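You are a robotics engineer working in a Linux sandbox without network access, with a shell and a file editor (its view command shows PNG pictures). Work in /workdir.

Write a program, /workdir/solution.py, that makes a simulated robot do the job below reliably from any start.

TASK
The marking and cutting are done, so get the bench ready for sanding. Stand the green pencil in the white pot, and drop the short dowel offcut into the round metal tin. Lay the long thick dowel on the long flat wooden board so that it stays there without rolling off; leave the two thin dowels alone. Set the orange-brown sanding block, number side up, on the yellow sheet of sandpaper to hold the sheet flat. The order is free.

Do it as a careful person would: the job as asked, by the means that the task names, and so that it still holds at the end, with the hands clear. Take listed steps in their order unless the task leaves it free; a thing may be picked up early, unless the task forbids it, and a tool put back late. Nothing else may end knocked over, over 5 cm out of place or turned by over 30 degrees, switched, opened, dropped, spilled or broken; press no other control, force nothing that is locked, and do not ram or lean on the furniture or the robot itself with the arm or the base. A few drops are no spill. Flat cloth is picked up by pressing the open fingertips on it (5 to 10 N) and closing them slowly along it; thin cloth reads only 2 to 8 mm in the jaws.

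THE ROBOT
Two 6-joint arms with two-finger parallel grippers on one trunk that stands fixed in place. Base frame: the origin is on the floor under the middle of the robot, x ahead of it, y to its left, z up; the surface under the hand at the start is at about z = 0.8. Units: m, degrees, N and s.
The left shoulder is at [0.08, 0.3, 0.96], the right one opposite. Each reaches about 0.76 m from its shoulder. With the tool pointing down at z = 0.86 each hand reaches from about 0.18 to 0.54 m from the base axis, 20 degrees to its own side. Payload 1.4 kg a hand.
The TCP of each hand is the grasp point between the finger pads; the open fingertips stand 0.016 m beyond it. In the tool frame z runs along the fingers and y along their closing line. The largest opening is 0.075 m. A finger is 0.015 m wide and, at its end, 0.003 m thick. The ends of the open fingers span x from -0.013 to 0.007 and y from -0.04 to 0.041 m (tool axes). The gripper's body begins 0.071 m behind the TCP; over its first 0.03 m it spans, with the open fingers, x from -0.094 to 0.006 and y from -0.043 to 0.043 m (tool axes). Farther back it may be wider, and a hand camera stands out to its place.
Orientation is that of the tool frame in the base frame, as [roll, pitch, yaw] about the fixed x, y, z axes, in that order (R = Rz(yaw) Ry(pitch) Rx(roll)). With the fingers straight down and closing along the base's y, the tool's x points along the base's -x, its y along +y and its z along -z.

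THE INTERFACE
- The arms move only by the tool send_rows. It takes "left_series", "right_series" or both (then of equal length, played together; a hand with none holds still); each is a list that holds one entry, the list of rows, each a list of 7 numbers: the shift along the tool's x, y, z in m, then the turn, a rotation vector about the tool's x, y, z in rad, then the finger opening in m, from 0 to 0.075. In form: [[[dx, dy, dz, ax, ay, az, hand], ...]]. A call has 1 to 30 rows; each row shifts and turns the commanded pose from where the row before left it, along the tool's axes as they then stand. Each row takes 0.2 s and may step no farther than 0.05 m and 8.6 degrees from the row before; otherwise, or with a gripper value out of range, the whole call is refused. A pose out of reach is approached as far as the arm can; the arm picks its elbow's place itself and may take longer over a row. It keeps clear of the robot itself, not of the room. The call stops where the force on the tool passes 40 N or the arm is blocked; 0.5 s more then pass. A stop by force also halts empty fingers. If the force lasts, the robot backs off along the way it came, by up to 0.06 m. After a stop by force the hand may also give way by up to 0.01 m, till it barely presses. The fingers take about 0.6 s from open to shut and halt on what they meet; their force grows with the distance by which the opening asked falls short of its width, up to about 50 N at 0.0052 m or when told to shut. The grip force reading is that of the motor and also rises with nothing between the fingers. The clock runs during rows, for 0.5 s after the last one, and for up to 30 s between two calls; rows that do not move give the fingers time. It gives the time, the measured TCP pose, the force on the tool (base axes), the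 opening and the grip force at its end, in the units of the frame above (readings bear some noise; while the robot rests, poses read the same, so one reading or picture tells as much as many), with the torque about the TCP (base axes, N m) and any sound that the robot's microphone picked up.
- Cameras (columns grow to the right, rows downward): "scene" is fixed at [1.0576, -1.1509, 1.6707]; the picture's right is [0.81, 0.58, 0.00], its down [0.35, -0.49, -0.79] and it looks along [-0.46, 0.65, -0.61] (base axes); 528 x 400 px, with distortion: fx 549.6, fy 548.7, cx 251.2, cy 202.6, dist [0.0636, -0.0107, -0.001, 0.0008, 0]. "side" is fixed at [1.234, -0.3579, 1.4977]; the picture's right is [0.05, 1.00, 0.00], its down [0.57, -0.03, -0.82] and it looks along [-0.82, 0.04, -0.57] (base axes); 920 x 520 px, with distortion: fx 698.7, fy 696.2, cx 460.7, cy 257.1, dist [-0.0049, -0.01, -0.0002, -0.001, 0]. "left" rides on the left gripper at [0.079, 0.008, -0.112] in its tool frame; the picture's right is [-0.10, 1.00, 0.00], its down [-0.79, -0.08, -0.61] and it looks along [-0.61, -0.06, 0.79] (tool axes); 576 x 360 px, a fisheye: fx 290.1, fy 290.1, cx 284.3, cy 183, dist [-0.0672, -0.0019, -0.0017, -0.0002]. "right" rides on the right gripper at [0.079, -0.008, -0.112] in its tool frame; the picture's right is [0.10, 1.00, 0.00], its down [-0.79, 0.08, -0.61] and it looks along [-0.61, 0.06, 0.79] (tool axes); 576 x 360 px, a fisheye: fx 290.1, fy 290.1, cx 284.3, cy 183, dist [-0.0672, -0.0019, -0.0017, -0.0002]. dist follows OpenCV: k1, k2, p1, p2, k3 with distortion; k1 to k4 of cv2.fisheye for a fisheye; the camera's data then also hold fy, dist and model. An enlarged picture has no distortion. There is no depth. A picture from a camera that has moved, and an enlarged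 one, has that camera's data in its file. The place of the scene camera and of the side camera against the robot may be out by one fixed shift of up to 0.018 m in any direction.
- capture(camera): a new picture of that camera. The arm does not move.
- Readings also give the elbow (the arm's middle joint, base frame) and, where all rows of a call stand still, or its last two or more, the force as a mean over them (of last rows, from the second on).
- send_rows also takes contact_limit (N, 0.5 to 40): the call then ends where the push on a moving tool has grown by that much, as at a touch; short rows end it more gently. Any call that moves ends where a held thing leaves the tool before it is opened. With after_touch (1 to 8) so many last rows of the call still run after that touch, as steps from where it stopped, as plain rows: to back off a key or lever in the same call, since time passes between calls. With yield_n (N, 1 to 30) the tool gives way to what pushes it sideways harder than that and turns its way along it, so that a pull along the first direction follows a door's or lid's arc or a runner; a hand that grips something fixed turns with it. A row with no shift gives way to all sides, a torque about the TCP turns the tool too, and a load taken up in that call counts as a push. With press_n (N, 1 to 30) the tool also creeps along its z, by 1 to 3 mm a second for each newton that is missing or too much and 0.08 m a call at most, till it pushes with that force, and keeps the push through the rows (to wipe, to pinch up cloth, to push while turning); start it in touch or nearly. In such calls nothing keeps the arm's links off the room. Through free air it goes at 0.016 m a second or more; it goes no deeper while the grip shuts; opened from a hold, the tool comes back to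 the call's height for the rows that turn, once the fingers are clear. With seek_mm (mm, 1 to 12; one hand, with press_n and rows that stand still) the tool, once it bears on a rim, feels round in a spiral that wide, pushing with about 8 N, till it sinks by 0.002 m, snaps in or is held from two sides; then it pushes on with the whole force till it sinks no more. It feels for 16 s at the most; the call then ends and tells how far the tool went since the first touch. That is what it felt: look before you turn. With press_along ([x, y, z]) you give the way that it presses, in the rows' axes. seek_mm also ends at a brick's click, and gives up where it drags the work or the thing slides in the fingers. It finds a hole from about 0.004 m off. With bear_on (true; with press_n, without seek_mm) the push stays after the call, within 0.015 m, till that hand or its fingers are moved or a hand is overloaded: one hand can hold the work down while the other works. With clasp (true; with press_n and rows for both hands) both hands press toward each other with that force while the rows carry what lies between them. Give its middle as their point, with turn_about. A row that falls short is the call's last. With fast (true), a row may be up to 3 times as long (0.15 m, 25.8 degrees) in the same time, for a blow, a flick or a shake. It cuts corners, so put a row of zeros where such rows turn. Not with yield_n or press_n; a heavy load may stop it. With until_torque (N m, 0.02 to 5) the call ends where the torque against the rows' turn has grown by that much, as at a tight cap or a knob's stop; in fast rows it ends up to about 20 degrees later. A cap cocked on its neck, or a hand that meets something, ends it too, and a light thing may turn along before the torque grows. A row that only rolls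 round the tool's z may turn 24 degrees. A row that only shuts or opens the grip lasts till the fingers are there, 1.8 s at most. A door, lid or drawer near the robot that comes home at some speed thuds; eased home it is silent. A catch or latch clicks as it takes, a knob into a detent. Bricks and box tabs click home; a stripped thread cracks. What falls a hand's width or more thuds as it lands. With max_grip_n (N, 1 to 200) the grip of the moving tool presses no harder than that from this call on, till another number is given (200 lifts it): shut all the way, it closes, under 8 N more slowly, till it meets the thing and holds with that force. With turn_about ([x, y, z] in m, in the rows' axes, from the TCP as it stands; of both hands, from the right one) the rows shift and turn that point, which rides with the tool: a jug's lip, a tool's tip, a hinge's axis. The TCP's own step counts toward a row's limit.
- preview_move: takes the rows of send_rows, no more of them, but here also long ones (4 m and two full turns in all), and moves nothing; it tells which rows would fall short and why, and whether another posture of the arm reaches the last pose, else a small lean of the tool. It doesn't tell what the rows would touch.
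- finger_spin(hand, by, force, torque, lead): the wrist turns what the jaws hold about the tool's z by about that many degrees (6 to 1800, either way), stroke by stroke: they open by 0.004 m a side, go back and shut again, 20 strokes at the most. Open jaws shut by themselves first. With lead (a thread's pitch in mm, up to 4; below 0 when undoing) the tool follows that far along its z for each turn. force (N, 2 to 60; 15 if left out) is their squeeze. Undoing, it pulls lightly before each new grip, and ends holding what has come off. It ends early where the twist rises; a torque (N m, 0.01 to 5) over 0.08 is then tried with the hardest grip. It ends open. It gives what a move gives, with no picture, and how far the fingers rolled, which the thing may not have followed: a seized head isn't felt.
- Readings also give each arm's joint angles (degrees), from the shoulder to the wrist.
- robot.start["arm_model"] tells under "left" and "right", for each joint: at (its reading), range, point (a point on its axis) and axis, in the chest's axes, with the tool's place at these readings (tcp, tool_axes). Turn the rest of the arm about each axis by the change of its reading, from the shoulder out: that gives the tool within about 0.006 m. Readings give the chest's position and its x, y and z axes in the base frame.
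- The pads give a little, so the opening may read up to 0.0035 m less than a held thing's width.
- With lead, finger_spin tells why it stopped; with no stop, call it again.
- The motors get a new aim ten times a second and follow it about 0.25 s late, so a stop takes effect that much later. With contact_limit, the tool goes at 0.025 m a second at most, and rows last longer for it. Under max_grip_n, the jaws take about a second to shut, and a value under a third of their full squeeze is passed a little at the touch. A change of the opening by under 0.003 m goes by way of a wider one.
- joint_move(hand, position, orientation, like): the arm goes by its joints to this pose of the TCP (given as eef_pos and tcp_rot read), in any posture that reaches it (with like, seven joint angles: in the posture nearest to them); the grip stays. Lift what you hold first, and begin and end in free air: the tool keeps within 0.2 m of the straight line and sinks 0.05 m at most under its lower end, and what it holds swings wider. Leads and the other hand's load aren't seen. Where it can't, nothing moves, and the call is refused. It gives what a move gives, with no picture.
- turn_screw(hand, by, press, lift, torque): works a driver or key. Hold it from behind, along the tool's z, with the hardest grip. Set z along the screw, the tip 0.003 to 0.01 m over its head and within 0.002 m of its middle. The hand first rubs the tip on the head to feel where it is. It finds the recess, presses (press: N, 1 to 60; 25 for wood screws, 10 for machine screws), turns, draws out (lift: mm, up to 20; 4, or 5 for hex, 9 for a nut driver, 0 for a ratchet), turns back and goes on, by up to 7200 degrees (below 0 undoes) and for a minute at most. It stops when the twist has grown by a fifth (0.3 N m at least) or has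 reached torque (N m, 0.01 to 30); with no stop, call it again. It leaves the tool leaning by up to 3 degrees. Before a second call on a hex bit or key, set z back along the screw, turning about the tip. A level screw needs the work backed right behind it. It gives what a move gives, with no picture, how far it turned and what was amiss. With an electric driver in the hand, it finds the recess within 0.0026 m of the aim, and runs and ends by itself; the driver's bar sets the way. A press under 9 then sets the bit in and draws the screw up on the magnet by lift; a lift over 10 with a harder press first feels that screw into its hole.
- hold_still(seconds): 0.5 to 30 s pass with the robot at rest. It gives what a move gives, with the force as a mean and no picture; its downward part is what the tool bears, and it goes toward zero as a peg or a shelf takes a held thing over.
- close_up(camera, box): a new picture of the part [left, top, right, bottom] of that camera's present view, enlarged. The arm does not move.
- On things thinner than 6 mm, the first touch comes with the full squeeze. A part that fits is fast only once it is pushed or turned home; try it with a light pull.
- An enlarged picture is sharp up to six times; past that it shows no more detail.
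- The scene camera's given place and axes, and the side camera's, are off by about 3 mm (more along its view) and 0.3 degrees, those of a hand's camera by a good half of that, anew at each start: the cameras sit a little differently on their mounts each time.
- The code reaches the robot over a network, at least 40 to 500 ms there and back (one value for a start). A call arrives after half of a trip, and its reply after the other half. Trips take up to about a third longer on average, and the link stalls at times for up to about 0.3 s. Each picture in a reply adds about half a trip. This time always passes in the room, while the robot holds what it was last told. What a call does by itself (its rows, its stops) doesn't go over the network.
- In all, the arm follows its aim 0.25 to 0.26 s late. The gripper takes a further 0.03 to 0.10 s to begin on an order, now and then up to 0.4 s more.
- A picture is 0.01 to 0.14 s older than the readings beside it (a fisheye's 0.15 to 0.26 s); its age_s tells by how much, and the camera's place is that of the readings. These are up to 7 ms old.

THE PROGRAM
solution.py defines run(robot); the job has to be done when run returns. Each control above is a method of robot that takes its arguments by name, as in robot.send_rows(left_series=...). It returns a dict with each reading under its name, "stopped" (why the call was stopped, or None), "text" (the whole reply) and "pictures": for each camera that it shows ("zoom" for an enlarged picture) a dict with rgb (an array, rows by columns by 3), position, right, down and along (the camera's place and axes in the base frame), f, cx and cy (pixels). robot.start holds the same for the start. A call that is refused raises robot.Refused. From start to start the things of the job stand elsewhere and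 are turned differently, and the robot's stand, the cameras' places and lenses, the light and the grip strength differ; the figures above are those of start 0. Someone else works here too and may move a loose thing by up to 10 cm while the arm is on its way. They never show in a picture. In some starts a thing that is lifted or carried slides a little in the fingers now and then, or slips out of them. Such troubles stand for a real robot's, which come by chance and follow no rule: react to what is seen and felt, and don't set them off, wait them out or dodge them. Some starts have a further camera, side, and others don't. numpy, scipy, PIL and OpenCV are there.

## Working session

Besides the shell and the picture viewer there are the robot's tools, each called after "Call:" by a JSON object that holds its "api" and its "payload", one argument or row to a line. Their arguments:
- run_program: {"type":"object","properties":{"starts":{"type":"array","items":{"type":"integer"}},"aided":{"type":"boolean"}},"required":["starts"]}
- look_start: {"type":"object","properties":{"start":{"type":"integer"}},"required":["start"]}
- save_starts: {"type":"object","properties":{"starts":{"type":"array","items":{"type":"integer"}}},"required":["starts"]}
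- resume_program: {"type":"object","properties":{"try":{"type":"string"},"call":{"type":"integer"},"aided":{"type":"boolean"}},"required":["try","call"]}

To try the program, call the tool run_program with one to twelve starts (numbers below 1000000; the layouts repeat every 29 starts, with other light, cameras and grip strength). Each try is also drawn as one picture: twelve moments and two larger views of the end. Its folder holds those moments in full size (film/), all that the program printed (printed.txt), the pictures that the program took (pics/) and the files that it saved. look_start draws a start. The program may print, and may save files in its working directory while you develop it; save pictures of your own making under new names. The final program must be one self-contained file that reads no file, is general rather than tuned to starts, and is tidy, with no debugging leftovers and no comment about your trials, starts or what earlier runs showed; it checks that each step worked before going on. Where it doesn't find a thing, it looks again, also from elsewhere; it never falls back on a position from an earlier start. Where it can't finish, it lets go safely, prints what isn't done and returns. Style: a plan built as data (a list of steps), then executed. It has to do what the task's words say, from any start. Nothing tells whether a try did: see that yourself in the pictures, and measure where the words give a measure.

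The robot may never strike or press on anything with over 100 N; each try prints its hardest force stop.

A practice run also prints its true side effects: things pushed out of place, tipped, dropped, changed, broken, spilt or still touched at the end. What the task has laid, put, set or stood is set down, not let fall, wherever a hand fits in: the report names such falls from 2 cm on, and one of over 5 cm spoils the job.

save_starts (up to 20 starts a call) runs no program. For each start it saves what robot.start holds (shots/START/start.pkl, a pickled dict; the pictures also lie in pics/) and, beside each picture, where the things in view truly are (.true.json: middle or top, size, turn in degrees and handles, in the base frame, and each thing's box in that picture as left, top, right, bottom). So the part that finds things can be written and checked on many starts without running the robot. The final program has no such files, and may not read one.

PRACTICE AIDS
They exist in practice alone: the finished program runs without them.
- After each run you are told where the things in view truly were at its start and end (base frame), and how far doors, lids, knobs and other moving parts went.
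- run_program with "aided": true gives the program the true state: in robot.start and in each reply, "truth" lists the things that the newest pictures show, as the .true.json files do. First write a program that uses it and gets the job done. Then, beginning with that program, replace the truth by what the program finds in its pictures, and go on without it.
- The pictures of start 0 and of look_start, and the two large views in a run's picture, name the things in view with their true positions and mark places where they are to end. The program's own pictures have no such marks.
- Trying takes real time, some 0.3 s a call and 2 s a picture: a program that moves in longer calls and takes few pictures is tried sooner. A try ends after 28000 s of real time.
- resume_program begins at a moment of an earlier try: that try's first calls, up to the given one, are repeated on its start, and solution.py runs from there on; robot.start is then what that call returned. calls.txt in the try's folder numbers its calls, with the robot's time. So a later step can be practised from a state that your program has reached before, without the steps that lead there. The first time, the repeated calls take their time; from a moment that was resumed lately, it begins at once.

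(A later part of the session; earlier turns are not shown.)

```bash
cd /workdir && cat parts/40_world.py
```

```text
# ---------------------------------------------------------------- what is believed about the bench and the robot

WORK_AREA = (np.array([0.2, -0.85]), np.array([0.92, 0.5]))
FRESH = np.array([0.02, 0.02, 1e-4, 1e-4, 1e-4, 0.1])
SLIDING = np.array([0.006, 0.001, 0.004, 0.01, 0.1, 0.01])
HELD = np.array([0.001, 0.0005, 0.0005, 0.005, 0.008, 0.005])


class World:
    """One Gaussian estimate of the cameras' errors, the arms' calibration and the things' places."""

    def __init__(self):
        self.mean, self.cov, self.slots = np.zeros(0), np.zeros((0, 0)), {}
        self.anchors, self.bench_shades, self.joints, self.widths = {}, {}, {}, {}
        self.loads = dict.fromkeys(HANDS)  # (name, tool pose in the thing's frame)
        self.inside = {}  # things that were let go in a vessel
        for key in ("picture", *KINDS):
            self.define(key, FRESH)
        self.define("shift", [0.01] * 3)
        for camera in ("scene", "side"):
            self.define(camera, [0.003] * 3 + [0.004] * 3)
        for hand in HANDS:
            self.define((hand, "joints"), np.radians([0.8, 0.8, 0.8, 4, 3, 4]))
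            self.define((hand, "base"), [0.014] * 3 + [0.004, 0.008, 0.002])
            self.define((hand, "mount"), [0.001] * 3 + [0.002] * 3)

    def define(self, key, sigma, axes=None):
        """Start a group of unknowns anew, with these standard deviations (along axes, for a nudge)."""
        if key not in self.slots:
            self.slots[key] = slice(len(self.mean), len(self.mean) + len(sigma))
            self.mean, self.cov = np.pad(self.mean, (0, len(sigma))), np.pad(self.cov, (0, len(sigma)))
        slot = self.slots[key]
        spread = np.diag(sigma) if axes is None else np.kron(np.eye(2), axes) * sigma
        self.mean[slot], self.cov[slot], self.cov[:, slot] = 0, 0, 0
        self.cov[slot, slot] = spread @ spread.T

    def loosen(self, key, sigma):
        self.cov[self.slots[key], self.slots[key]] += np.diag(np.square(sigma))

    def value(self, key):
        return self.mean[self.slots[key]]

    # things

    def put(self, name, pose, sigma=FRESH, axes=None):
        self.anchors[name] = pose
        self.define(name, sigma, axes)

    def release(self, name, pose):
        """Believe a pose only vaguely, in the ways that the thing can move: on its support, or between the pads."""
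        holder = self.holder(name)
        self.put(name, pose, *((SLIDING, self.tool(holder).R) if holder else (FRESH,)))

    def holder(self, name):
        return next((hand for hand, load in self.loads.items() if load and load[0] == name), None)

    def take_hold(self, hand, name):
        self.loads[hand] = name, self.pose(name).inverse() @ self.tool(hand)

    def forget(self, name):
        self.anchors.pop(name, None)

    def knows(self, name):
        return name in self.anchors

    def pose(self, name):
        return self.anchors[name].nudged(self.value(name))

    def bodies(self, without=()):
        return [(KINDS[name].body, self.pose(name)) for name in self.anchors if name not in (*without, "sheet")]

    # arms

    def move_arm(self, hand, joints, width):
        self.joints[hand], self.widths[hand] = joints, width
        if self.loads[hand]:
            name, grip = self.loads[hand]
            self.put(name, self.tool(hand) @ grip.inverse(), HELD, self.tool(hand).R)

    def base(self, hand):
        return Pose(SHOULDER[hand]).nudged(self.value((hand, "base")))

    def links(self, hand, joints):
        return [self.base(hand) @ link for link in link_poses(joints + self.value((hand, "joints")))]

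    def tool(self, hand, joints=None):
        """Where the tool truly is at these joint readings (by default the latest)."""
        return self.links(hand, self.joints[hand] if joints is None else joints)[5] @ TOOL_AT_ZERO

    def reach(self, hand, tool):
        """The joint readings at which the tool truly is at this pose."""
        return joints_for(self.base(hand).inverse() @ tool) - self.value((hand, "joints"))

    def arm_parts(self, hand, joints=None, width=None):
        """The arm as placed solids: fingers, palm, camera, links."""
        links = self.links(hand, self.joints[hand] if joints is None else joints)
        tool, half = links[5] @ TOOL_AT_ZERO, (self.widths[hand] if width is None else width) / 2
        return ([(solid, tool @ Pose((0, side * half, 0))) for side, solid in FINGERS]
                + [(solid, tool) for solid in PALM + CAMERA_PARTS] + [(solid, links[k]) for k, solid in ARM_LINKS])

    # pictures

    def place_view(self, view):
        """Set the view's pose and what it sees of the robot; returns d pose / d unknowns."""
        slopes, hand = np.zeros((6, len(self.mean))), view.camera
        slopes[:, self.slots["picture"]] = np.eye(6)
        if hand in HANDS:
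            joints = self.joints[hand]
            mount = (Pose(SHOULDER[hand]) @ link_poses(joints)[5] @ TOOL_AT_ZERO).inverse() @ view.told
            tool = self.tool(hand)
            pose = tool @ mount.nudged(self.value((hand, "mount")))
            for k, link in enumerate(self.links(hand, joints)):
                axis = link.R @ JOINT_AXES[k]
                slopes[:, self.slots[hand, "joints"].start + k] = np.r_[
                    np.cross(axis, pose.p - link.out(JOINT_POINTS[k])), axis]
            slopes[:, self.slots[hand, "base"]] = np.block([[np.eye(3), np.cross(pose.p - SHOULDER[hand], np.eye(3))],
                                                            [np.zeros((3, 3)), np.eye(3)]])
            slopes[:, self.slots[hand, "mount"]] = np.kron(np.eye(2), tool.R)
        else:
            pose = view.told.nudged(self.value(view.camera)).shifted(self.value("shift"))
            slopes[:, self.slots[view.camera]] = np.eye(6)
            slopes[:3, self.slots["shift"]] = np.eye(3)
        view.pose = pose.nudged(self.value("picture"))
        view.robot_parts = [(solid, Pose()) for solid in TRUNK]
        for other in HANDS:
            view.robot_parts += self.arm_parts(other)[:len(FINGERS) + len(PALM) if other == hand else None]
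        return slopes

    def outline(self, view, name):
        others = [n for n in self.anchors if n not in (name, "sheet")]
        alike = [n for n in others if KINDS[n].tone == KINDS[name].tone and {n, name} != {"dowel", "board"}]
        placed = {n: (KINDS[n].body, self.pose(n)) for n in others}
        return Outline(view, KINDS[name], self.pose(name), view.robot_parts + list(placed.values()),
                       [placed[n] for n in alike])

    def align(self, view):
        """Coarse step for a view whose pose is still vague: try many poses against the things' colours."""
        random, start = np.random.default_rng(0), self.mean.copy()
        for scale, tries in ((1.0, 3000), (0.4, 1000), (0.15, 1000)):
            slopes = self.place_view(view)
            outlines = [self.outline(view, name) for name in self.anchors]
            spread = slopes @ self.cov @ slopes.T
            nudges = random.multivariate_normal(np.zeros(6), spread * scale ** 2, tries)
            moves = [-np.einsum("pij,nj->npi", o.motion(view.pose.p)[::2], nudges) for o in outlines]
            if not any(move.size for move in moves):
                return
            blur = np.clip(np.concatenate(moves, 1).std() / 3, 1.5, 6)
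            total = nudges + slopes @ (self.mean - start)
            scores = -0.15 * (total @ np.linalg.inv(spread) * total).sum(1)
            for outline, move in zip(outlines, moves):
                tone_map = cv2.GaussianBlur(view.tones[outline.tone], (0, 0), blur)
                pixels, step = outline.pixels[::2] + move, blur * outline.normals[::2]
                scores += (sample(tone_map, pixels - step) - sample(tone_map, pixels + step)) @ outline.weights[::2]
            gain = self.cov @ slopes.T @ np.linalg.inv(spread)
            for name in self.anchors:
                gain[self.slots[name]] = 0
            self.mean = self.mean + gain @ nudges[np.argsort(-scores)[:3]].mean(0)

    def fit(self, view, names, prior, reaches):
        """Move the estimate till the named things' outlines lie on the picture's edges; returns its covariance."""
        prior_weight = np.linalg.inv(self.cov)
        weight = prior_weight
        for reach in reaches:
            view_slopes, rows, offsets, weights = self.place_view(view), [], [], []
            for name in names:
                outline = self.outline(view, name)
                across = (outline.normals / outline.grain)[:, None]
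                row = -(across @ outline.motion(view.pose.p))[:, 0] @ view_slopes
                row[:, self.slots[name]] += (across @ outline.motion(self.pose(name).p))[:, 0]
                offset, clear = outline.edges(reach)
                rows.append(row)
                offsets.append(offset)
                weights.append(clear * outline.weights / (1 + outline.weights.sum() / 40))
            if not rows:
                break
            rows, offsets, weights = (np.concatenate(part) for part in (rows, offsets, weights))
            step = np.zeros(len(self.mean))
            for _ in range(4):
                trust = weights / (1 + ((offsets - rows @ step) / (reach / 2.5)) ** 2) ** 2
                weight = prior_weight + rows.T @ (rows * trust[:, None])
                step = np.linalg.solve(weight, rows.T @ (trust * offsets) + prior_weight @ (prior - self.mean))
            self.mean = self.mean + step
        self.place_view(view)
        return np.linalg.inv(weight)

    def tone_map(self, view, name):
        """The thing's colour class in a view, NaN where the robot or another thing is."""
        covered = view.covered("robot", view.robot_parts)
        for other in self.anchors.keys() - {name, "sheet"}:
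            covered = covered | view.covered(other, [(KINDS[other].body, self.pose(other))])
        return np.where(covered, np.nan, view.tones[KINDS[name].tone]).astype(np.float32)

    def merit(self, view, name, tone_map):
        """How well the believed pose fits the picture: by its edges alone, and together with its colour."""
        outline = self.outline(view, name)
        support = outline.support() * (outline.share > 0.2)
        return support, support + match_scores(view, KINDS[name], tone_map, self.pose(name), np.zeros((1, 3)))[0]

    def rival(self, view, name):
        """A pose that explains the picture clearly better than the one believed, or None."""
        kind, tone_map, (low, high) = KINDS[name], self.tone_map(view, name), WORK_AREA
        holder, best, starts, to_beat = self.holder(name), None, [], 0.85
        if self.knows(name):
            pose = self.pose(name)
            low, high = np.maximum(low, pose.p[:2] - 0.16), np.minimum(high, pose.p[:2] + 0.16)
            starts, to_beat = [pose], max(to_beat, self.merit(view, name, tone_map)[1] + (0.06 if kind.long else 0.2))
        if holder:
            starts.append(slide_search(view, kind, tone_map, self.pose(name), self.tool(holder)))
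        else:
            starts += [pose for score, pose in search(view, kind, tone_map, low, high, kind.rest) if score > 0.25]
        saved = self.mean.copy(), self.cov.copy(), dict(self.anchors)
        for start in starts:
            self.release(name, start)
            self.fit(view, [name], self.mean.copy(), (5, 3, 2))
            support, merit = self.merit(view, name, tone_map)
            if support > 0.6 and merit > to_beat:
                best, to_beat = self.pose(name), merit
            self.mean, self.cov, self.anchors = (part.copy() for part in saved)
            self.place_view(view)
        return best

    def observe(self, camera, picture, wanted=()):
        """Take in a picture: register it, follow the known things and seek the wanted ones. Returns the view."""
        view = View(camera, picture)
        self.define("picture", [7e-4] * 3 + [2e-3] * 3 if camera in HANDS else [2e-4] * 6)
        for name in self.anchors:
            self.loosen(name, [4e-4, 4e-4, 0, 0, 0, 2e-4 / KINDS[name].size[0]])
        if camera in HANDS:
            self.loosen((camera, "base"), [5e-4] * 3 + [0] * 3)
            self.loosen((camera, "joints"), [7e-4] * 6)
        self.place_view(view)
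        if camera not in self.bench_shades:
            self.bench_shades[camera] = view.bench_shade()
        view.tones = tones_of(view.shade - self.bench_shades[camera])
        prior = self.mean.copy()
        if self.anchors:
            self.align(view)
            self.fit(view, list(self.anchors), prior, (8, 5, 3, 2))
        view.moved = []
        for name in wanted:
            pose = self.rival(view, name)
            if pose is not None:
                view.moved.append(name)
                view.masks.pop(name, None)
                self.release(name, pose)
                prior[self.slots[name]] = 0
        if view.moved:
            self.fit(view, list(self.anchors), prior, (5, 3))
        outlines = {name: self.outline(view, name) for name in self.anchors}
        view.share = {name: outline.share for name, outline in outlines.items()}
        view.support = {name: outline.support() for name, outline in outlines.items()}
        view.seen = {name for name in outlines if view.support[name] > 0.5 and view.share[name] > 0.15}
        self.cov = self.fit(view, [name for name in outlines if view.support[name] > 0.4], prior, (3, 2))
        for name in view.seen:
            if self.holder(name):
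                self.take_hold(self.holder(name), name)
        return view
```

```bash
cd /workdir && cat parts/50_planning.py
```

```text
# ---------------------------------------------------------------- room to move

HOLLOW = {"pot": 0.005, "tin": 0.002}  # wall thickness
ENOUGH = 0.025
PENCIL_SWAY = Solid(lathe([(0.05, 0.036), (0.1, 0.068), (0.135, 0.02)], 2, 12), 1.0)  # over the pot's middle


def distance_to(solid, points, wall=None):
    """How far points in a solid's own frame are from it; with a wall, it is an open round vessel."""
    low, high = solid.corners.min(0), solid.corners.max(0)
    gap = np.maximum(low - points, points - high).max(-1)
    near = gap < 2 * ENOUGH
    if wall is None:
        gap[near] = solid.gap(points[near])
    else:
        x, y, z = points[near].T
        across = abs(np.hypot(x, y) - high[0] + wall / 2) - wall / 2
        gap[near] = np.where(z > high[2], np.hypot(np.maximum(across, 0), z - high[2]), across)
    return gap


def dots(solid):
    return np.vstack([solid.corners, solid.middles])


def finger_dots(opening):
    return np.vstack([dots(solid) + (0, side * opening / 2, 0) for side, solid in FINGERS])


def slack(world, hand, joints, opening, load=None, touching=()):
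    """For each posture, the room that the hand and its load (name, grip) have beyond their safety margins.

    The fingers and the load may be in contact with what is named in touching."""
    links = world.links(hand, joints)
    tool = links[5] @ TOOL_AT_ZERO
    body = np.concatenate([tool.out(np.vstack([dots(solid) for solid in PALM + CAMERA_PARTS])),
                           links[3].out(dots(ARM_LINKS[3][1]))], 1)
    groups = [(body, 0.008, ()), (tool.out(finger_dots(opening)), 0.003, touching)]
    if load:
        groups.append(((tool @ load[1].inverse()).out(KINDS[load[0]].dots), 0.003, touching))
    obstacles = [(name, KINDS[name].body, world.pose(name)) for name in world.anchors
                 if name != "sheet" and not (load and name == load[0])]
    if world.knows("pot") and world.inside.get("pencil") == "pot":
        obstacles.append(("pencil", PENCIL_SWAY, world.pose("pot")))
    other = HANDS[hand == HANDS[0]]
    obstacles += [("robot", solid, Pose()) for solid in TRUNK] + [("robot", *part) for part in world.arm_parts(other)]
    spare = np.full(len(joints), ENOUGH)
    for points, margin, allowed in groups:
        if "bench" not in allowed:
            spare = np.minimum(spare, points[..., 2].min(1) - BENCH_Z - margin)
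        low, high = points.min((0, 1)) - 2 * ENOUGH, points.max((0, 1)) + 2 * ENOUGH
        for name, solid, pose in obstacles:
            corners = pose.out(solid.corners)
            if name not in allowed and (corners.max(0) > low).all() and (corners.min(0) < high).all():
                spare = np.minimum(spare, distance_to(solid, pose.into(points), HOLLOW.get(name)).min(1) - margin)
    for points, *_ in groups[:2]:
        spare = np.minimum(spare, above_clutter(world, points).min(1))
    return spare


def above_clutter(world, points):
    """Tools of unknown shape lie to both sides of the job's things: how far points are clear of those strips."""
    sides = [world.pose(name).p[1] for name in ("pot", "offcut", "sheet", "block", "pencil") if world.knows(name)]
    y, z = points[..., 1], points[..., 2]
    beyond = np.maximum(min(sides, default=0) - y, y - max(sides, default=0))
    return np.maximum(0.18 - beyond, z - BENCH_Z - 0.15)


def between(start, end):
    return np.linspace(start, end, 2 + int(abs(end - start).max() / 0.03))


def way_along(poses):
    """The distance covered up to each of a series of poses, turns included."""
    turns = Rotation.from_matrix(poses.R[1:] @ poses.R[:-1].swapaxes(1, 2)).magnitude()
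    return np.r_[0, np.cumsum(np.hypot(np.linalg.norm(np.diff(poses.p, axis=0), axis=1), 0.3 * turns) + 1e-9)]


def raised(world, hand, joints, height):
    """The posture with the tool that much higher, as far as the joints allow."""
    tool = world.tool(hand, joints).shifted(UP * height)
    return np.clip(world.reach(hand, tool), JOINT_LOW + 0.1, JOINT_HIGH - 0.1)


def route(world, hand, goal, opening):
    """A short way to a posture that keeps well clear of everything, as close-set postures, or None."""
    ends, load = np.array([world.joints[hand], goal]), world.loads[hand]
    needed = min(0.004, slack(world, hand, ends, opening, load).min() - 0.003)
    heights = world.tool(hand, ends).p[:, 2]
    best, least = None, np.inf
    for levels in [heights, *(np.maximum(heights, heights.min() + up) for up in (0.02, 0.04, 0.07, 0.11, 0.16, 0.22)),
                   heights + 0.03, heights + 0.07, heights + (0.07, 0), heights + (0, 0.05)]:
        over = [raised(world, hand, q, level - z) for q, z, level in zip(ends, heights, levels) if level > z]
        stops = [ends[0], *over, ends[1]]
        path = np.vstack([between(a, b) for a, b in zip(stops, stops[1:])])
        steps = np.gradient(way_along(world.tool(hand, path)))
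        if steps.sum() < least:
            spare = slack(world, hand, path, opening, load)
            cost = steps @ (1 + 40 * ramp(-spare, -ENOUGH, 0) ** 2)
            if spare.min() >= needed and cost < least:
                best, least = path, cost
    return best


# ---------------------------------------------------------------- where to take hold and where to let go

class Options:
    """Tool poses to choose from, each with a cost and the shift to the pose that it is approached from."""

    def __init__(self, tools, costs, backs):
        self.tools, self.costs, self.backs = tools, costs, np.broadcast_to(backs, tools.p.shape)

    def ranked(self, world, hand, opening, load=None, touching=(), limit=np.inf, count=120):
        """The reachable and free ones, as (cost, tool, back), cheapest first."""
        joints = np.stack([world.reach(hand, self.tools.shifted(part * self.backs)) for part in (0, 0.4, 1)], 1)
        room = joint_room(joints).min(1)
        costs = np.where(room > 2, self.costs + 4 * ramp(-room, -14, -2) ** 2, np.inf)
        order, found = np.argsort(costs)[:(costs < limit).sum()], []
        for batch in np.array_split(order, range(count, len(order), count))[:6]:
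            if len(batch) and not (found and costs[batch[0]] > min(found)[0]):
                spare = slack(world, hand, joints[batch].reshape(-1, 6), opening, load, touching).reshape(-1, 3).min(1)
                found += [(costs[k] + 4 * ramp(-s, -0.01, 0) ** 2, k) for k, s in zip(batch, spare) if s > 0]
        return [(cost, self.tools[k], self.backs[k]) for cost, k in sorted(found) if cost < limit]


def combinations(*values):
    return [column.ravel() for column in np.meshgrid(*values)]


def grips(pose, name, yaw, tilt, roll, along, depth, gap, costs, rise=0.0):
    """Tool poses that straddle a thing: its middle line lies at least depth beyond the TCP, and the fingertips stay
    gap above what it rests on. Yaw and along refer to the thing's own x axis."""
    kind = KINDS[name]
    R = pose.R @ turn(np.radians(roll)[:, None] * (1, 0, 0)) @ tool_axes(yaw, tilt)
    tips = box((-0.008, -kind.opening / 2, TIP), (0.007, kind.opening / 2, TIP))
    lowest = (R[:, 2] @ tips.T).min(1)
    depth = np.maximum(depth, (gap - kind.size[2] / 2 - rise - lowest) / -R[:, 2, 2])
    tools = Pose(pose.out(along[:, None] * (1, 0, 0)) + np.outer(rise, UP) - depth[:, None] * R[:, :, 2], R)
    return Options(tools, costs, (kind.size[2] + 0.035) * unit(UP - 0.7 * R[:, :, 2]))


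def dowel_grips(pose):
    yaw, tilt, roll, along = combinations([0, 180], [0, -10, 10], np.arange(-20, 21, 10), [0, -0.01, 0.01])
    costs = (tilt / 15) ** 2 + (roll / 12) ** 2 + (along / 0.007) ** 2
    return grips(pose, "dowel", yaw, tilt, roll, along, 0.005, 0.004, costs)


def pencil_grips(pose):
    yaw, tilt, roll, along = combinations([0, 180], np.arange(-45, 46, 15), [0, -8, 8], [-0.055, -0.04, 0.04, 0.055])
    costs = (tilt / 35) ** 2 + (roll / 4) ** 2 + 0.3 * (abs(along) > 0.05)
    return grips(pose, "pencil", yaw, tilt, roll, along, 0.0, -0.001, costs)


def offcut_grips(pose):
    yaw, tilt, rise = combinations(np.arange(0, 360, 10), [-15, 0, 15, 25, 35, 42, 48, 53], [0.001, 0.006])
    costs = (tilt / 35) ** 2 + 60 * rise
    return grips(pose, "offcut", yaw, tilt, 0 * yaw, 0 * yaw, 0.004, 0.004, costs, rise)


def block_grips(pose):
    yaw, tilt, roll, along = combinations([0, 180], [-40, -30, -15, 0, 15, 30, 40, 48], np.arange(-15, 16, 5),
                                          [0, -0.02, 0.02, -0.038, 0.038])
    costs = (tilt / 35) ** 2 + (roll / 4) ** 2 + (along / 0.03) ** 2
    return grips(pose, "block", yaw, tilt, roll, along, 0.004, 0.004, costs)


def level_spots(support, height, grip, yaw, x, y, costs, lift):
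    """Tool poses that put a thing level at (x, y, yaw) in its support's frame."""
    places = Pose(np.c_[x, y, np.full(len(x), height)], turn(np.outer(np.radians(yaw), UP)))
    return Options(support @ places @ grip, costs, UP * lift)


def along_board(board, grip):
    yaw, x = combinations([0, 180], [0, -0.025, 0.025])
    height = (KINDS["board"].size[2] + KINDS["dowel"].size[2]) / 2
    return level_spots(board, height, grip, yaw, x, 0 * x, (x / 0.025) ** 2, 0.028)


def onto_sheet(sheet, grip):
    yaw, x, y = combinations(np.arange(0, 360, 10), [0, -0.01, 0.01], [0, -0.012, 0.012])
    costs = 3 * np.sin(np.radians(yaw)) ** 2 + (np.hypot(x, y) / 0.012) ** 2
    return level_spots(sheet, KINDS["block"].size[2] / 2, grip, yaw, x, y, costs, 0.028)


def into_tin(tin, grip):
    """The offcut hangs in or just over the tin, whichever way up."""
    yaw, tilt, height, inward = combinations(np.arange(-180, 180, 15), [0, 15, 30, 40, 50, 60],
                                             [-0.005, 0.015, 0.03, 0.045, 0.06], [0, 0.012])
    R = tool_axes(yaw, tilt)
    middles = tin.p + np.outer(height, UP) - inward[:, None] * unit(R[:, :, 2] * (1, 1, 0))
    costs = (tilt / 60) ** 2 + 30 * height + 40 * inward
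    backs = (0.08 - height)[:, None] * (UP - 0.3 * R[:, :, 2] * (1, 1, 0))
    return Options(Pose(middles - R @ grip.inverse().p, R), costs, backs)


def into_pot(pot, grip):
    """The pencil's longer free end goes down to the pot's floor, upright or leaning a little."""
    lean, way, spin = combinations([0, 8, 15, 22], np.arange(0, 360, 45), np.arange(0, 360, 12))
    keep = (lean > 0) | (way == 0)
    lean, way, spin = np.radians([lean[keep], way[keep], spin[keep]])
    end = np.sign(grip.p[0])
    tipped = turn(lean[:, None] * np.c_[-np.sin(way), np.cos(way), 0 * way])
    R = tipped @ turn(np.outer(spin, UP)) @ turn([0, -end * np.pi / 2, 0])
    upward, depth = tipped[:, :, 2], KINDS["pot"].size[2] / 2 - POT_FLOOR
    middles = pot.p + upward * (KINDS["pencil"].size[0] / 2 - depth / upward[:, 2:])
    return Options(Pose(middles, R) @ grip, (np.degrees(lean) / 14) ** 2, upward * 0.128)


POT_FLOOR = 0.009


class Choice:
    def __init__(self, cost, hand, tool, back):
        self.cost, self.hand, self.tool, self.back = cost, hand, tool, back


def choose_spot(world, step, hand, grip, limit=np.inf):
    """The best way to put down a thing held with this grip, or None."""
    kind = KINDS[step.thing]
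    ranked = step.spots(world.pose(step.target), grip).ranked(
        world, hand, kind.width + 0.014, (step.thing, grip), step.rests_on, limit, 30)
    return Choice(ranked[0][0], hand, *ranked[0][1:]) if ranked else None


def choose_grip(world, step, hands=HANDS, pose=None):
    """The best way to take a thing so that it can also be put where the step wants it, or None."""
    pose, best = pose or world.pose(step.thing), Choice(np.inf, None, None, None)
    for hand in hands:
        for cost, tool, back in step.grips(pose).ranked(world, hand, KINDS[step.thing].opening, None,
                                                        (step.thing, "bench"), best.cost):
            spot = cost < best.cost and choose_spot(world, step, hand, pose.inverse() @ tool, best.cost - cost)
            if spot:
                best = Choice(cost + spot.cost, hand, tool, back)
    return best if best.hand else None
```

```bash
cd /workdir && cat parts/60_rig.py parts/70_job.py dev/debug.py dev/build.sh dev/lib.py dev/vv.py dev/t_plan.py
```

```text
# ---------------------------------------------------------------- moving and looking

class Trouble(Exception):
    """An attempt cannot go on as planned."""


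PARKED = np.radians([0, -5, 0, 80, 0, 0])
FRICTION = np.radians([0.16, 0.6, 0.55, 0.4, 0.28, 0.22])  # how far a moving joint trails its command


def read_pose(hand, joints):
    """The tool pose that the robot reports at these joint readings."""
    return Pose(SHOULDER[hand]) @ link_poses(joints)[5] @ TOOL_AT_ZERO


class Rig:
    """The robot, driven by where its tools truly are."""

    def __init__(self, robot):
        self.robot, self.world = robot, World()
        self.fixed_cameras = [camera for camera in ("scene", "side") if camera in robot.start["pictures"]]
        self.note(robot.start)
        self.aims, self.openings = dict(self.world.joints), dict.fromkeys(HANDS, OPEN)
        self.drags = dict.fromkeys(HANDS, np.zeros(6))  # the way that each joint last moved

    def note(self, reply):
        self.reply = reply
        for hand in HANDS:
            turned = Rotation.from_euler("xyz", reply[f"{hand}_tcp_rot"], degrees=True)
            tool = Pose(reply[f"{hand}_eef_pos"] - SHOULDER[hand], turned.as_matrix())
            self.world.move_arm(hand, joints_for(tool), reply[f"{hand}_width"])

    def send(self, hand, aims, openings, **options):
        """Command these postures and openings, one a row."""
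        for first in range(0, len(aims), 30):
            poses = read_pose(hand, np.array([self.aims[hand], *aims[first:first + 30]]))
            steps, widths = poses[:-1].inverse() @ poses[1:], openings[first:first + 30]
            reply = self.robot.send_rows(**{f"{hand}_series": [np.c_[steps.p, rotvec(steps.R), widths].tolist()]},
                                         **options)
            self.aims[hand], self.openings[hand] = aims[first + len(widths) - 1], widths[-1]
            self.note(reply)
            stopped = reply["stopped"] or next((key for key in reply if "out of reach" in key), None)
            if stopped:
                self.aims[hand], self.drags[hand] = self.world.joints[hand], np.zeros(6)
            load = self.world.loads[hand]
            if load and not self.holds(hand, load[0]):
                self.world.loads[hand] = None
                raise Trouble(f"the {load[0]} slipped out of the fingers")
            if stopped:
                raise Trouble(f"the {hand} arm was stopped ({stopped})")

    def follow(self, hand, path, speed, keep_bias):
        """Move through close-set postures, starting and ending gently, with the command ahead by the friction.

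        What the command is ahead beyond that is kept or let fade."""
        way = way_along(read_pose(hand, path))
        count = int(np.ceil(1.3 * way[-1] / (0.2 * speed)))
        pace = np.minimum(1.6 * np.sin((np.arange(count) + 0.5) / count * np.pi), 1)
        parts = np.cumsum(pace) / pace.sum()
        rows = np.stack([np.interp(parts * way[-1], way, column) for column in path.T], -1)
        last, drag, aims = self.world.joints[hand], self.drags[hand], []
        bias = self.aims[hand] - last - FRICTION * drag
        for row, part in zip(rows, parts):
            drag, last = np.clip(drag + (row - last) / np.radians(0.2), -1, 1), row
            aims.append(row + FRICTION * drag + bias * (1 if keep_bias else 1 - part))
        self.drags[hand] = drag
        self.send(hand, aims + aims[-1:], [self.openings[hand]] * (count + 1))

    def travel(self, hand, goal):
        """Go to a posture by a free way."""
        path = route(self.world, hand, goal, max(self.world.widths[hand], self.openings[hand]))
        if path is None:
            raise Trouble(f"there is no free way for the {hand} hand")
        self.follow(hand, path, 0.12 if self.world.loads[hand] else 0.17, keep_bias=False)

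    def glide(self, hand, tool, speed=0.06):
        """Go straight to a tool pose."""
        start = self.world.tool(hand)
        line = start.nudged(np.outer(np.linspace(0, 1, 15), tool.minus(start)))
        self.follow(hand, np.clip(self.world.reach(hand, line), JOINT_LOW, JOINT_HIGH), speed, keep_bias=True)

    def settle(self, hand, tool, tolerance=0.0012, speed=0.04):
        """Go straight to a tool pose and work off what is left, but not against a hindrance. Returns the miss."""
        corrected = np.zeros(3)
        for _ in range(6):
            self.glide(hand, tool, speed)
            miss = tool.p - self.world.tool(hand).p
            corrected += miss
            if np.linalg.norm(miss) < tolerance or np.linalg.norm(corrected) > 0.01 + tolerance:
                break
        return miss

    def jaws(self, hand, opening, rows=1, wait=2):
        """Change the opening over so many rows."""
        openings = np.r_[np.linspace(self.world.widths[hand], opening, rows + 1)[1:], [opening] * wait]
        self.send(hand, [self.aims[hand]] * len(openings), np.clip(openings, 0, OPEN))

    def holds(self, hand, name):
        return abs(self.world.widths[hand] - KINDS[name].width + 0.001) < 0.004

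    def look(self, camera, wanted=()):
        return self.world.observe(camera, self.robot.capture(camera=camera)["pictures"][camera], wanted)

    def park(self, hand):
        if abs(self.world.joints[hand] - PARKED).max() > 0.05:
            self.travel(hand, PARKED)


# ---------------------------------------------------------------- the job

class Step:
    def __init__(self, words, thing, target, grips, spots, rests_on=()):
        self.words, self.thing, self.target = words, thing, target
        self.grips, self.spots, self.rests_on = grips, spots, rests_on


PLAN = [
    Step("lay the thick dowel on the board", "dowel", "board", dowel_grips, along_board, ("board",)),
    Step("drop the offcut into the tin", "offcut", "tin", offcut_grips, into_tin),
    Step("set the sanding block on the sandpaper", "block", "sheet", block_grips, onto_sheet, ("bench",)),
    Step("stand the pencil in the pot", "pencil", "pot", pencil_grips, into_pot),
]
LOOKOUTS = {"right": np.radians([(0, 13, -5, 74, 0, 0), (-22, 36, -34, 76, 0, 0), (21, 30, -23, 73, 0, -25)]),
            "left": np.radians([(-24, 31, -28, 79, 0, 0), (-35, 35, -25, 68, 0, 25)])}


def survey(rig):
    world = rig.world
    for hand in HANDS:
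        rig.glide(hand, world.tool(hand).shifted(UP * 0.1), 0.15)
        rig.follow(hand, between(world.joints[hand], PARKED), 0.17, keep_bias=False)
    for camera in rig.fixed_cameras:
        rig.look(camera, [name for name in KINDS if not world.knows(name)])
    for hand in reversed(HANDS):
        for lookout in LOOKOUTS[hand]:
            rig.travel(hand, lookout)
            rig.look(hand, [name for name in KINDS if not world.knows(name) or KINDS[name].long])
        rig.park(hand)


def find(rig, name, cameras):
    """Make sure of where a thing is now."""
    for camera in cameras:
        if name in rig.look(camera, [name]).seen:
            return
    raise Trouble(f"the {name} is not to be seen")


def apart(name, first, second):
    """How far the corners of a thing lie apart between two poses."""
    corners = KINDS[name].body.corners
    return np.linalg.norm(first.out(corners)[:, None] - second.out(corners), axis=-1).min(1).max()


def pick(rig, step):
    world, name = rig.world, step.thing
    find(rig, name, rig.fixed_cameras)
    for _ in range(4):
        choice = choose_grip(world, step)
        if choice is None:
            raise Trouble(f"the {name} cannot be gripped where it is")
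        hand, planned = choice.hand, world.pose(name)
        rig.park(HANDS[hand == HANDS[0]])
        rig.jaws(hand, KINDS[name].opening)
        rig.travel(hand, world.reach(hand, choice.tool.shifted(choice.back)))
        find(rig, name, (hand, *rig.fixed_cameras))
        if apart(name, world.pose(name), planned) > 0.008:
            continue
        grip = planned.inverse() @ choice.tool
        rig.settle(hand, (world.pose(name) @ grip).shifted(0.6 * choice.back), 0.002)
        rig.look(hand, [name])
        if apart(name, world.pose(name), planned) < 0.012:
            break
    tool = world.pose(name) @ grip
    rig.settle(hand, tool.shifted(0.45 * choice.back), 0.0015)
    rig.settle(hand, tool.shifted(0.2 * choice.back), 0.003)
    rig.settle(hand, tool, 0.0015)
    rig.jaws(hand, 0.0, 1, 4)
    if not rig.holds(hand, name):
        raise Trouble(f"the fingers missed the {name}")
    tool = world.tool(hand)
    world.put(name, world.pose(name).shifted(-tool.R[:, 1] * tool.into(world.pose(name).p)[1]))
    world.take_hold(hand, name)
    rig.glide(hand, tool.shifted(0.035 * unit(choice.back)))
    rig.look(hand, [name])
    return hand


def place(rig, step, hand):
    world, name = rig.world, step.thing
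    for _ in range(4):
        choice = choose_spot(world, step, hand, world.loads[hand][1])
        if choice is None:
            raise Trouble(f"the {step.target} cannot be reached with the {name}")
        planned = world.pose(step.target)
        goal = planned.inverse() @ choice.tool @ world.loads[hand][1].inverse()
        rig.travel(hand, world.reach(hand, choice.tool.shifted(choice.back)))
        for camera in (hand, *rig.fixed_cameras):
            rig.look(camera, [name, step.target])
        tool = world.pose(step.target) @ goal @ world.loads[hand][1]
        if np.linalg.norm(tool.minus(choice.tool) * (1, 1, 1, 0.1, 0.1, 0.1)) < 0.008:
            break
    rig.settle(hand, tool.shifted(choice.back), 0.004)
    rig.settle(hand, tool.shifted(unit(choice.back) * 0.01), 0.003)
    rig.settle(hand, tool, 0.0015, 0.02)
    rig.look(hand)
    world.loads[hand] = None
    rig.jaws(hand, min(OPEN, KINDS[name].width + 0.005), 8, 4)
    rig.jaws(hand, min(OPEN, KINDS[name].width + 0.016), 6, 3)
    if step.target in HOLLOW:
        world.forget(name)
        world.inside[name] = step.target
    rig.glide(hand, world.tool(hand).shifted(unit(choice.back) * 0.08))
    rig.look(hand)


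def run(robot):
    rig = Rig(robot)
    survey(rig)
    for step in PLAN:
        for _ in range(2):
            try:
                place(rig, step, pick(rig, step))
                break
            except Trouble as trouble:
                print(f"TROUBLE {step.words}: {trouble}")
                for hand in HANDS:
                    if rig.world.tool(hand).p[2] < 0.95:
                        rig.world.loads[hand] = None
                        rig.jaws(hand, min(OPEN, rig.world.widths[hand] + 0.015))
                        rig.glide(hand, rig.world.tool(hand).shifted(UP * 0.07))
                    rig.park(hand)
    for hand in HANDS:
        rig.park(hand)
    for camera in rig.fixed_cameras:
        rig.look(camera)


# ---- development wrapper (not part of the final program)
import pickle as _pickle, time as _time, traceback as _tb
np.set_printoptions(precision=1, suppress=True, linewidth=220)
_NAMES={'pencil':'pencil','pen pot':'pot','dowel end':'offcut','scrap tin':'tin','thick four-spot dowel':'dowel','backer board':'board','coarse sanding block':'block','sandpaper sheet':'sheet'}
_LOG=[];_T=[0];_N=[0]
class _Spy:
    def __init__(s,robot): s._r=robot; s.start=robot.start; s.Refused=robot.Refused; _LOG.append(('start',{},robot.start))
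    def __getattr__(s,n):
        f=getattr(s._r,n)
        def g(**k):
            r=f(**k); _N[0]+=1; _LOG.append((n,k,dict(r))); _T[0]=r.get('t',_T[0])
            if r.get('stopped'): print(f'#{_N[0]} STOPPED',r['stopped'])
            for key in r:
                if 'sound' in key or 'reach' in key or 'heard' in key: print(f'#{_N[0]} NOTE',key,r[key])
            return r
        return g
def _show(w,v,label):
    im=v.rgb.copy()
    for n in w.anchors:
        o=w.outline(v,n); off,cl=o.edges(3); g=(cl>.5)&(abs(off)<1.6)
        for uv,col in((o.pixels[g],(0,255,255)),(o.pixels[~g],(255,0,0))):
            for q in uv: cv2.circle(im,tuple((q*16).astype(int)),10,col,-1,cv2.LINE_AA,4)
    cv2.putText(im,label,(5,22),0,.7,(255,255,0),2); return im
_look=Rig.look
def _dlook(s,camera,*a,**k):
    w=s.world; before=_pickle.dumps((w.mean,w.cov,{n:(p.p,p.R) for n,p in w.anchors.items()},dict(w.joints),dict(w.widths),dict(w.bench_shades),dict(w.inside),{h:l and (l[0],l[1].p,l[1].R) for h,l in w.loads.items()}))
    t=_time.process_time(); v=_look(s,camera,*a,**k); _LOG.append(('look',dict(camera=camera,args=a,call=_N[0]),before))
    o=f'#{_N[0]} t{_T[0]:.0f} {camera} {_time.process_time()-t:.1f}s '+''.join(str(min(9,int(v.support[n]*10))) if v.share.get(n,0)>.1 else '-' for n in KINDS)+f' moved {v.moved}'
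    T={_NAMES[t['name']]:np.array(t['centre']) for t in _LOG[-2][2].get('truth',[]) if t['name'] in _NAMES}
    d={n:(w.pose(n).p-T[n])*1e3 for n in T if w.knows(n)}
    if len(d)>=5 or not hasattr(s,'_off'): s._off=np.median(list(d.values()),0)*(1,1,0) if d else np.zeros(3)
    o+=''.join(f' {n}{e-s._off}' for n,e in d.items() if np.linalg.norm(e-s._off)>5)
    for h,l in w.loads.items():
        if l: g=l[1].inverse(); o+=f' | {l[0]} in hand {g.p*1e3} ax {np.degrees(np.arctan2(g.R[2,0],abs(g.R[0,0]))):.0f} w {w.widths[h]*1e3:.1f}'
    print(o); cv2.imwrite(f'v{_N[0]:03d}.jpg',_show(w,v,f'{_N[0]} {camera}')[...,::-1]); return v
Rig.look=_dlook
_FIRST=[];_glide=Rig.glide
def _dglide(s,hand,*a,**k): _glide(s,hand,*a,**k); _FIRST.append(s.world.tool(hand).p)
Rig.glide=_dglide
_travel=Rig.travel
def _dtravel(s,hand,goal):
    _travel(s,hand,goal); print(f'#{_N[0]} travel {hand} to {s.world.tool(hand,goal).p*1e3} err {(s.world.tool(hand).p-s.world.tool(hand,goal).p)*1e3}')
Rig.travel=_dtravel
_settle=Rig.settle
def _dsettle(s,hand,tool,*a,**k):
    _FIRST.clear(); n=_N[0]; m=_settle(s,hand,tool,*a,**k); r=_LOG[-1][2]
    print(f'#{_N[0]} settle x{_N[0]-n} to {tool.p*1e3} err {(s.world.tool(hand).p-tool.p)*1e3} first {(_FIRST[0]-tool.p)*1e3} lead {(read_pose(hand,s.aims[hand]).p-read_pose(hand,s.world.joints[hand]).p)*1e3} F {np.array(r[hand+"_force"])}'); return m
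Rig.settle=_dsettle
_jaws=Rig.jaws
def _djaws(s,hand,opening,*a,**k):
    p=s.world.tool(hand).p; _jaws(s,hand,opening,*a,**k); r=_LOG[-1][2]
    print(f'#{_N[0]} jaws {opening*1e3:.0f} -> {s.world.widths[hand]*1e3:.1f} grip {r[hand+"_grasp_force"]} moved {(s.world.tool(hand).p-p)*1e3}')
Rig.jaws=_djaws
_run=run
def run(robot):
    import io,contextlib
    buf=io.StringIO()
    with contextlib.redirect_stdout(buf):
        try: _run(_Spy(robot))
        except Exception: print('TROUBLE CRASH',_tb.format_exc())
    open('trace.txt','w').write(buf.getvalue())
    print('\n'.join(l[:200] for l in buf.getvalue().splitlines() if not l.startswith('#') or 'STOPPED' in l))
    _pickle.dump(_LOG,open('log.pkl','wb'))
#!/bin/bash
cd /workdir; cat parts/*.py > solution.py
[ "$1" != final ] && cat dev/debug.py >> solution.py
python3 -c "import ast;ast.parse(open('/workdir/solution.py').read())"; wc -l solution.py
import sys,pickle,json,glob,time
sys.path.insert(0,'/workdir/dev')
for _f in sorted(glob.glob('/workdir/parts/[1-9]*.py')): exec(compile(open(_f).read(),_f,'exec'))
from mont import load,mont,save
np.set_printoptions(precision=1,suppress=True,linewidth=220)
NAMES={'pencil':'pencil','pen pot':'pot','dowel end':'offcut','scrap tin':'tin','thick four-spot dowel':'dowel','backer board':'board','coarse sanding block':'block','sandpaper sheet':'sheet','thin dowel':'thin dowel','fine sanding block':'grey block'}
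def truthposes(T,out=None):
    out={} if out is None else out
    for t in T:
        if t['name']=='backer board top': t=dict(name='backer board',centre=[*t['top'][:2],.819],yaw=t['yaw'])
        n=NAMES.get(t['name'])
        if not n: continue
        y=t.get('yaw')
        if y is None: c=np.array(t['own_corners']); y=heading(c[0]-c[3])
        if n=='thin dowel' and n in out and abs(out[n].p[0]-t['centre'][0])>.01: n='other thin dowel'
        out[n]=flat_pose(*t['centre'],y)
    return out
def starttruth(i):
    out={}
    for c in ['scene','side','left','right']:
        try: truthposes(json.load(open(f'/workdir/shots/{i%29}/pics/000_{c}.true.json'))['things'],out)
        except FileNotFoundError: pass
    return out
def feed(w,r):
    for h in HANDS:
        T=Pose(np.array(r[h+'_eef_pos'])-SHOULDER[h],Rotation.from_euler('xyz',r[h+'_tcp_rot'],degrees=True).as_matrix())
        w.joints[h]=joints_for(T); w.widths[h]=r[h+'_width']
def show(w,v,S=1,robot=True,label=''):
    im=cv2.resize(v.rgb,None,fx=S,fy=S,interpolation=cv2.INTER_CUBIC)
    def dots(uv,col,r=10):
        for q in (uv+.5)*S-.5: cv2.circle(im,tuple((q*16).astype(int)),r,col,-1,cv2.LINE_AA,4)
    for n in w.anchors:
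        o=w.outline(v,n); off,cl=o.edges(3); g=(cl>.5)&(abs(off)<1.6); dots(o.pixels[g],(0,255,255)); dots(o.pixels[~g],(255,0,0))
    if robot:
        for s,P in v.robot_parts:
            X,sp,_=silhouette(s,P,v.pose.p); X=(X[:,None]+np.linspace(-.5,.5,12)[:,None]*sp[:,None]).reshape(-1,3); uv,ok=v.project(X); dots(uv[ok],(255,0,255),5)
    cv2.putText(im,label,(5,22),0,.7,(255,255,0),2)
    return im
def errs(w,T):
    names=[n for n in T if w.knows(n) and 'thin' not in n]
    if not names: return 'nothing'
    d={n:w.pose(n).p-T[n].p for n in names}; m=np.median(list(d.values()),0); o=f'off {m[:2]*1e3} '
    for n in T:
        if not w.knows(n): o+=f'[{n} MISSING] '
        elif n in d:
            e=np.linalg.norm(d[n]-m)*1e3; y=(heading(w.pose(n).R[:,0])-heading(T[n].R[:,0])+90)%180-90 if len(KINDS[n].yaws)>1 else 0
            o+=f'{n[:3]} {e:.0f}' +(f'/{y:.0f}' if abs(y)>2 else '')+('!!! ' if e>10 or abs(y)>5 else ' ')
    return o
import sys,glob,cv2
from mont import mont,save
run=glob.glob('/workdir/runs/'+sys.argv[1]+'*')[0]
ims=[cv2.imread(f'{run}/v{int(n):03d}.jpg')[...,::-1] for n in sys.argv[2].split(',')]
W=int(sys.argv[4]) if len(sys.argv)>4 else 576
save('/workdir/viz/a.png',mont(ims,int(sys.argv[3]) if len(sys.argv)>3 else 3,(W,W*5//8)))
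from lib import *
from collections import namedtuple
S=namedtuple('S','thing target grips spots rests_on')
steps=[S('dowel','board',dowel_grips,along_board,('board',)),S('pencil','pot',pencil_grips,into_pot,()),S('offcut','tin',offcut_grips,into_tin,()),S('block','sheet',block_grips,onto_sheet,('bench',))]
PARK=np.radians([0,0,0,75,0,0])
def desc(w,c):
    q=np.degrees(w.reach(c.hand,c.tool)); z=c.tool.R[:,2]
    return f'{c.hand[0]} c{c.cost:.1f} t{np.degrees(np.arccos(-z[2].clip(-1,1))):.0f} r{np.degrees(np.arcsin(c.tool.R[2,1])):.0f} j{joint_room(np.radians(q)):.0f}'
for i in eval(sys.argv[1]):
    w=World(); T=starttruth(i)
    for n,p in T.items(): w.put(n,p.shifted([float(sys.argv[2]),0,0]))
    for h in HANDS: w.joints[h]=PARK; w.widths[h]=OPEN
    o=f'{i:2d} ';t=time.time()
    for st in steps:
        c=choose_grip(w,st)
        if not c: o+=st.thing[:3]+' NONE | '; continue
        g=w.pose(st.thing).inverse()@c.tool; s=choose_spot(w,st,c.hand,g)
        o+=f'{st.thing[:3]} {desc(w,c)} > {desc(w,s)[2:]}'+(f' z{s.tool.p[2]:.3f}' if st.thing=='offcut' else '')+' | '
        w.put(st.thing,s.tool@g.inverse())
        if st.thing in('pencil','offcut'): w.put(st.thing,flat_pose(*w.pose(st.target).p).nudged(np.r_[0,0,.04*(st.thing=='pencil'),0,1.57,0]))
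    print(o,f'{time.time()-t:.1f}s',flush=True)
```

View /workdir/start0/pics/000_side.png

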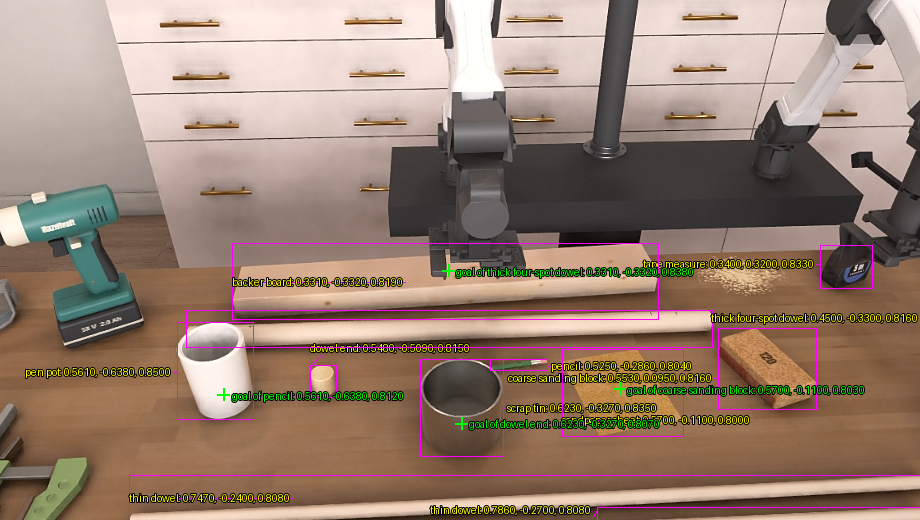

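```bash
cd /workdir && ls runs/ && cut -c1-190 runs/006_start1/trace.txt | grep -v "settle" | tail -50
```

```text
003_start0
004_start12
004_start18
004_start4
004_start9
005_start0
006_start0
006_start1
006_start3
006_start4
#68 t126 side 0.8s 999-6999998 moved [] pencil[ 0.4  5.3 -0.1] | offcut in hand [-2.5 -0.4  3.2] ax 49 w 29.6
#78 t141 right 0.3s --6-86-9--0 moved [] pencil[ 0.2  5.4 -0.1] | offcut in hand [-2.5 -0.4  3.2] ax 49 w 29.6
#79 jaws 36 -> 35.7 grip 0.0 moved [ 1.4  0.1 -0.4]
#80 jaws 47 -> 46.7 grip 0.0 moved [-0.8 -0.1 -0.2]
#82 t149 right 0.3s --9-5859-9- moved [] pencil[ 0.4  5.4 -0.1]
#83 t149 scene 0.9s 989-999999- moved [] pencil[ 0.5  5.4 -0.1]
#84 travel right to [ 312.2 -298.8 1062.9] err [-2.6 -0.4 -2.2]
#85 jaws 75 -> 74.9 grip 0.0 moved [0. 0. 0.]
#86 travel left to [522.  133.2 883.1] err [0.1 0.9 0.1]
#87 t160 left 0.8s --3--559-7- moved ['block'] pencil[ 0.5  5.1 -0.1]
#91 t164 left 0.7s --1--479-7- moved []
#97 jaws 0 -> 62.7 grip 56.8 moved [-0.   0.6 -0.3]
#99 t175 left 0.4s --0--489-8- moved [] pencil[ 0.6  5.6 -0.1] | block in hand [-1.5 -0.3  7.3] ax 48 w 62.7
#100 travel left to [ 560.6 -106.1  848. ] err [-3.9  2.1 -8. ]
#101 t180 left 0.6s --0-20783-- moved [] pencil[ 0.3  5.1 -0.1] | block in hand [-2.   0.4  8. ] ax 48 w 62.7
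#102 t180 scene 0.7s 989-996999- moved [] pencil[ 0.3  5.1 -0.1] | block in hand [-2.   0.6  8. ] ax 48 w 62.7
#103 t180 side 0.8s 999-693999- moved [] | block in hand [-2.   0.6  8. ] ax 48 w 62.7
#114 t195 left 0.2s --0-20973-- moved [] | block in hand [-2.1  0.5  8. ] ax 48 w 62.7
#115 jaws 69 -> 68.8 grip 0.1 moved [-2.   0.4 -2.5]
#116 jaws 75 -> 72.6 grip 0.2 moved [ 0.   0.1 -0. ]
#118 t205 left 0.3s --4-135461- moved []
#119 t205 scene 0.7s 989-996799- moved []
#120 travel left to [ 310.1  301.  1061.6] err [ 1.4  0.2 -0.5]
#121 jaws 24 -> 23.6 grip 0.1 moved [-0.1  0.5 -0.1]
#122 travel right to [ 518.  -313.2  857.9] err [1.4 1.1 0.2]
#123 t220 right 0.5s 999--8-09-- moved []
#128 t225 right 0.6s 999--9-09-- moved []
#133 jaws 0 -> 6.1 grip 57.4 moved [-0.5 -0.1 -0. ]
#135 t234 right 0.4s 999--9--9-- moved [] pencil[-1.6  4.9  0.8] | pencil in hand [39.  -0.6 11.1] ax -0 w 6.1
TROUBLE stand the pencil in the pot: there is no free way for the right hand
#136 jaws 21 -> 20.9 grip 0.0 moved [ 0.7 -0.2  3.2]
#138 travel right to [ 311.8 -300.6 1063.4] err [ 0.2 -2.  -1.3]
#139 t244 scene 0.8s 999-997999- moved ['pencil'] pencil[ 0.1  6.7 -0. ]
#140 jaws 24 -> 23.9 grip 0.1 moved [0. 0. 0.]
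#141 travel right to [ 515.7 -311.4  858. ] err [0.8 0.5 0. ]
#142 t252 right 0.5s 999--9-19-- moved []
#149 t259 right 0.5s 999--9--9-- moved []
#161 jaws 0 -> 6.1 grip 57.5 moved [-0.5 -0.3 -0. ]
#163 t276 right 0.4s 999--9--9-- moved [] | pencil in hand [39.9 -0.5 11.3] ax -0 w 6.1
#165 travel right to [ 632.4 -508.2 1063. ] err [-0.3  0.  -9.5]
#166 t287 right 0.3s --------5-- moved [] pencil[-2.5 -2.6  6.4] | pencil in hand [39.9  0.3 11.4] ax -0 w 6.1
#167 t287 scene 0.6s 999-996999- moved ['pencil'] | pencil in hand [43.   0.5 14.3] ax 0 w 6.1
#168 t287 side 0.7s 999-893999- moved ['pot'] | pencil in hand [43.2  1.6 13.4] ax 0 w 6.1
#177 t303 right 0.2s --4-81----- moved [] | pencil in hand [43.2  1.6 13.4] ax 0 w 6.1
#178 jaws 13 -> 12.9 grip 0.0 moved [-2.1  1.3 -8.3]
#179 jaws 24 -> 23.9 grip 0.0 moved [-0.7  0.8 -2.7]
#181 t312 right 0.1s ----------- moved []
#182 travel right to [ 311.7 -300.2 1063.6] err [-3.4 -0.8 -4.1]
#183 t318 scene 0.3s 999-6969-9- moved []
#184 t318 side 0.3s 999-8939-9- moved []
```

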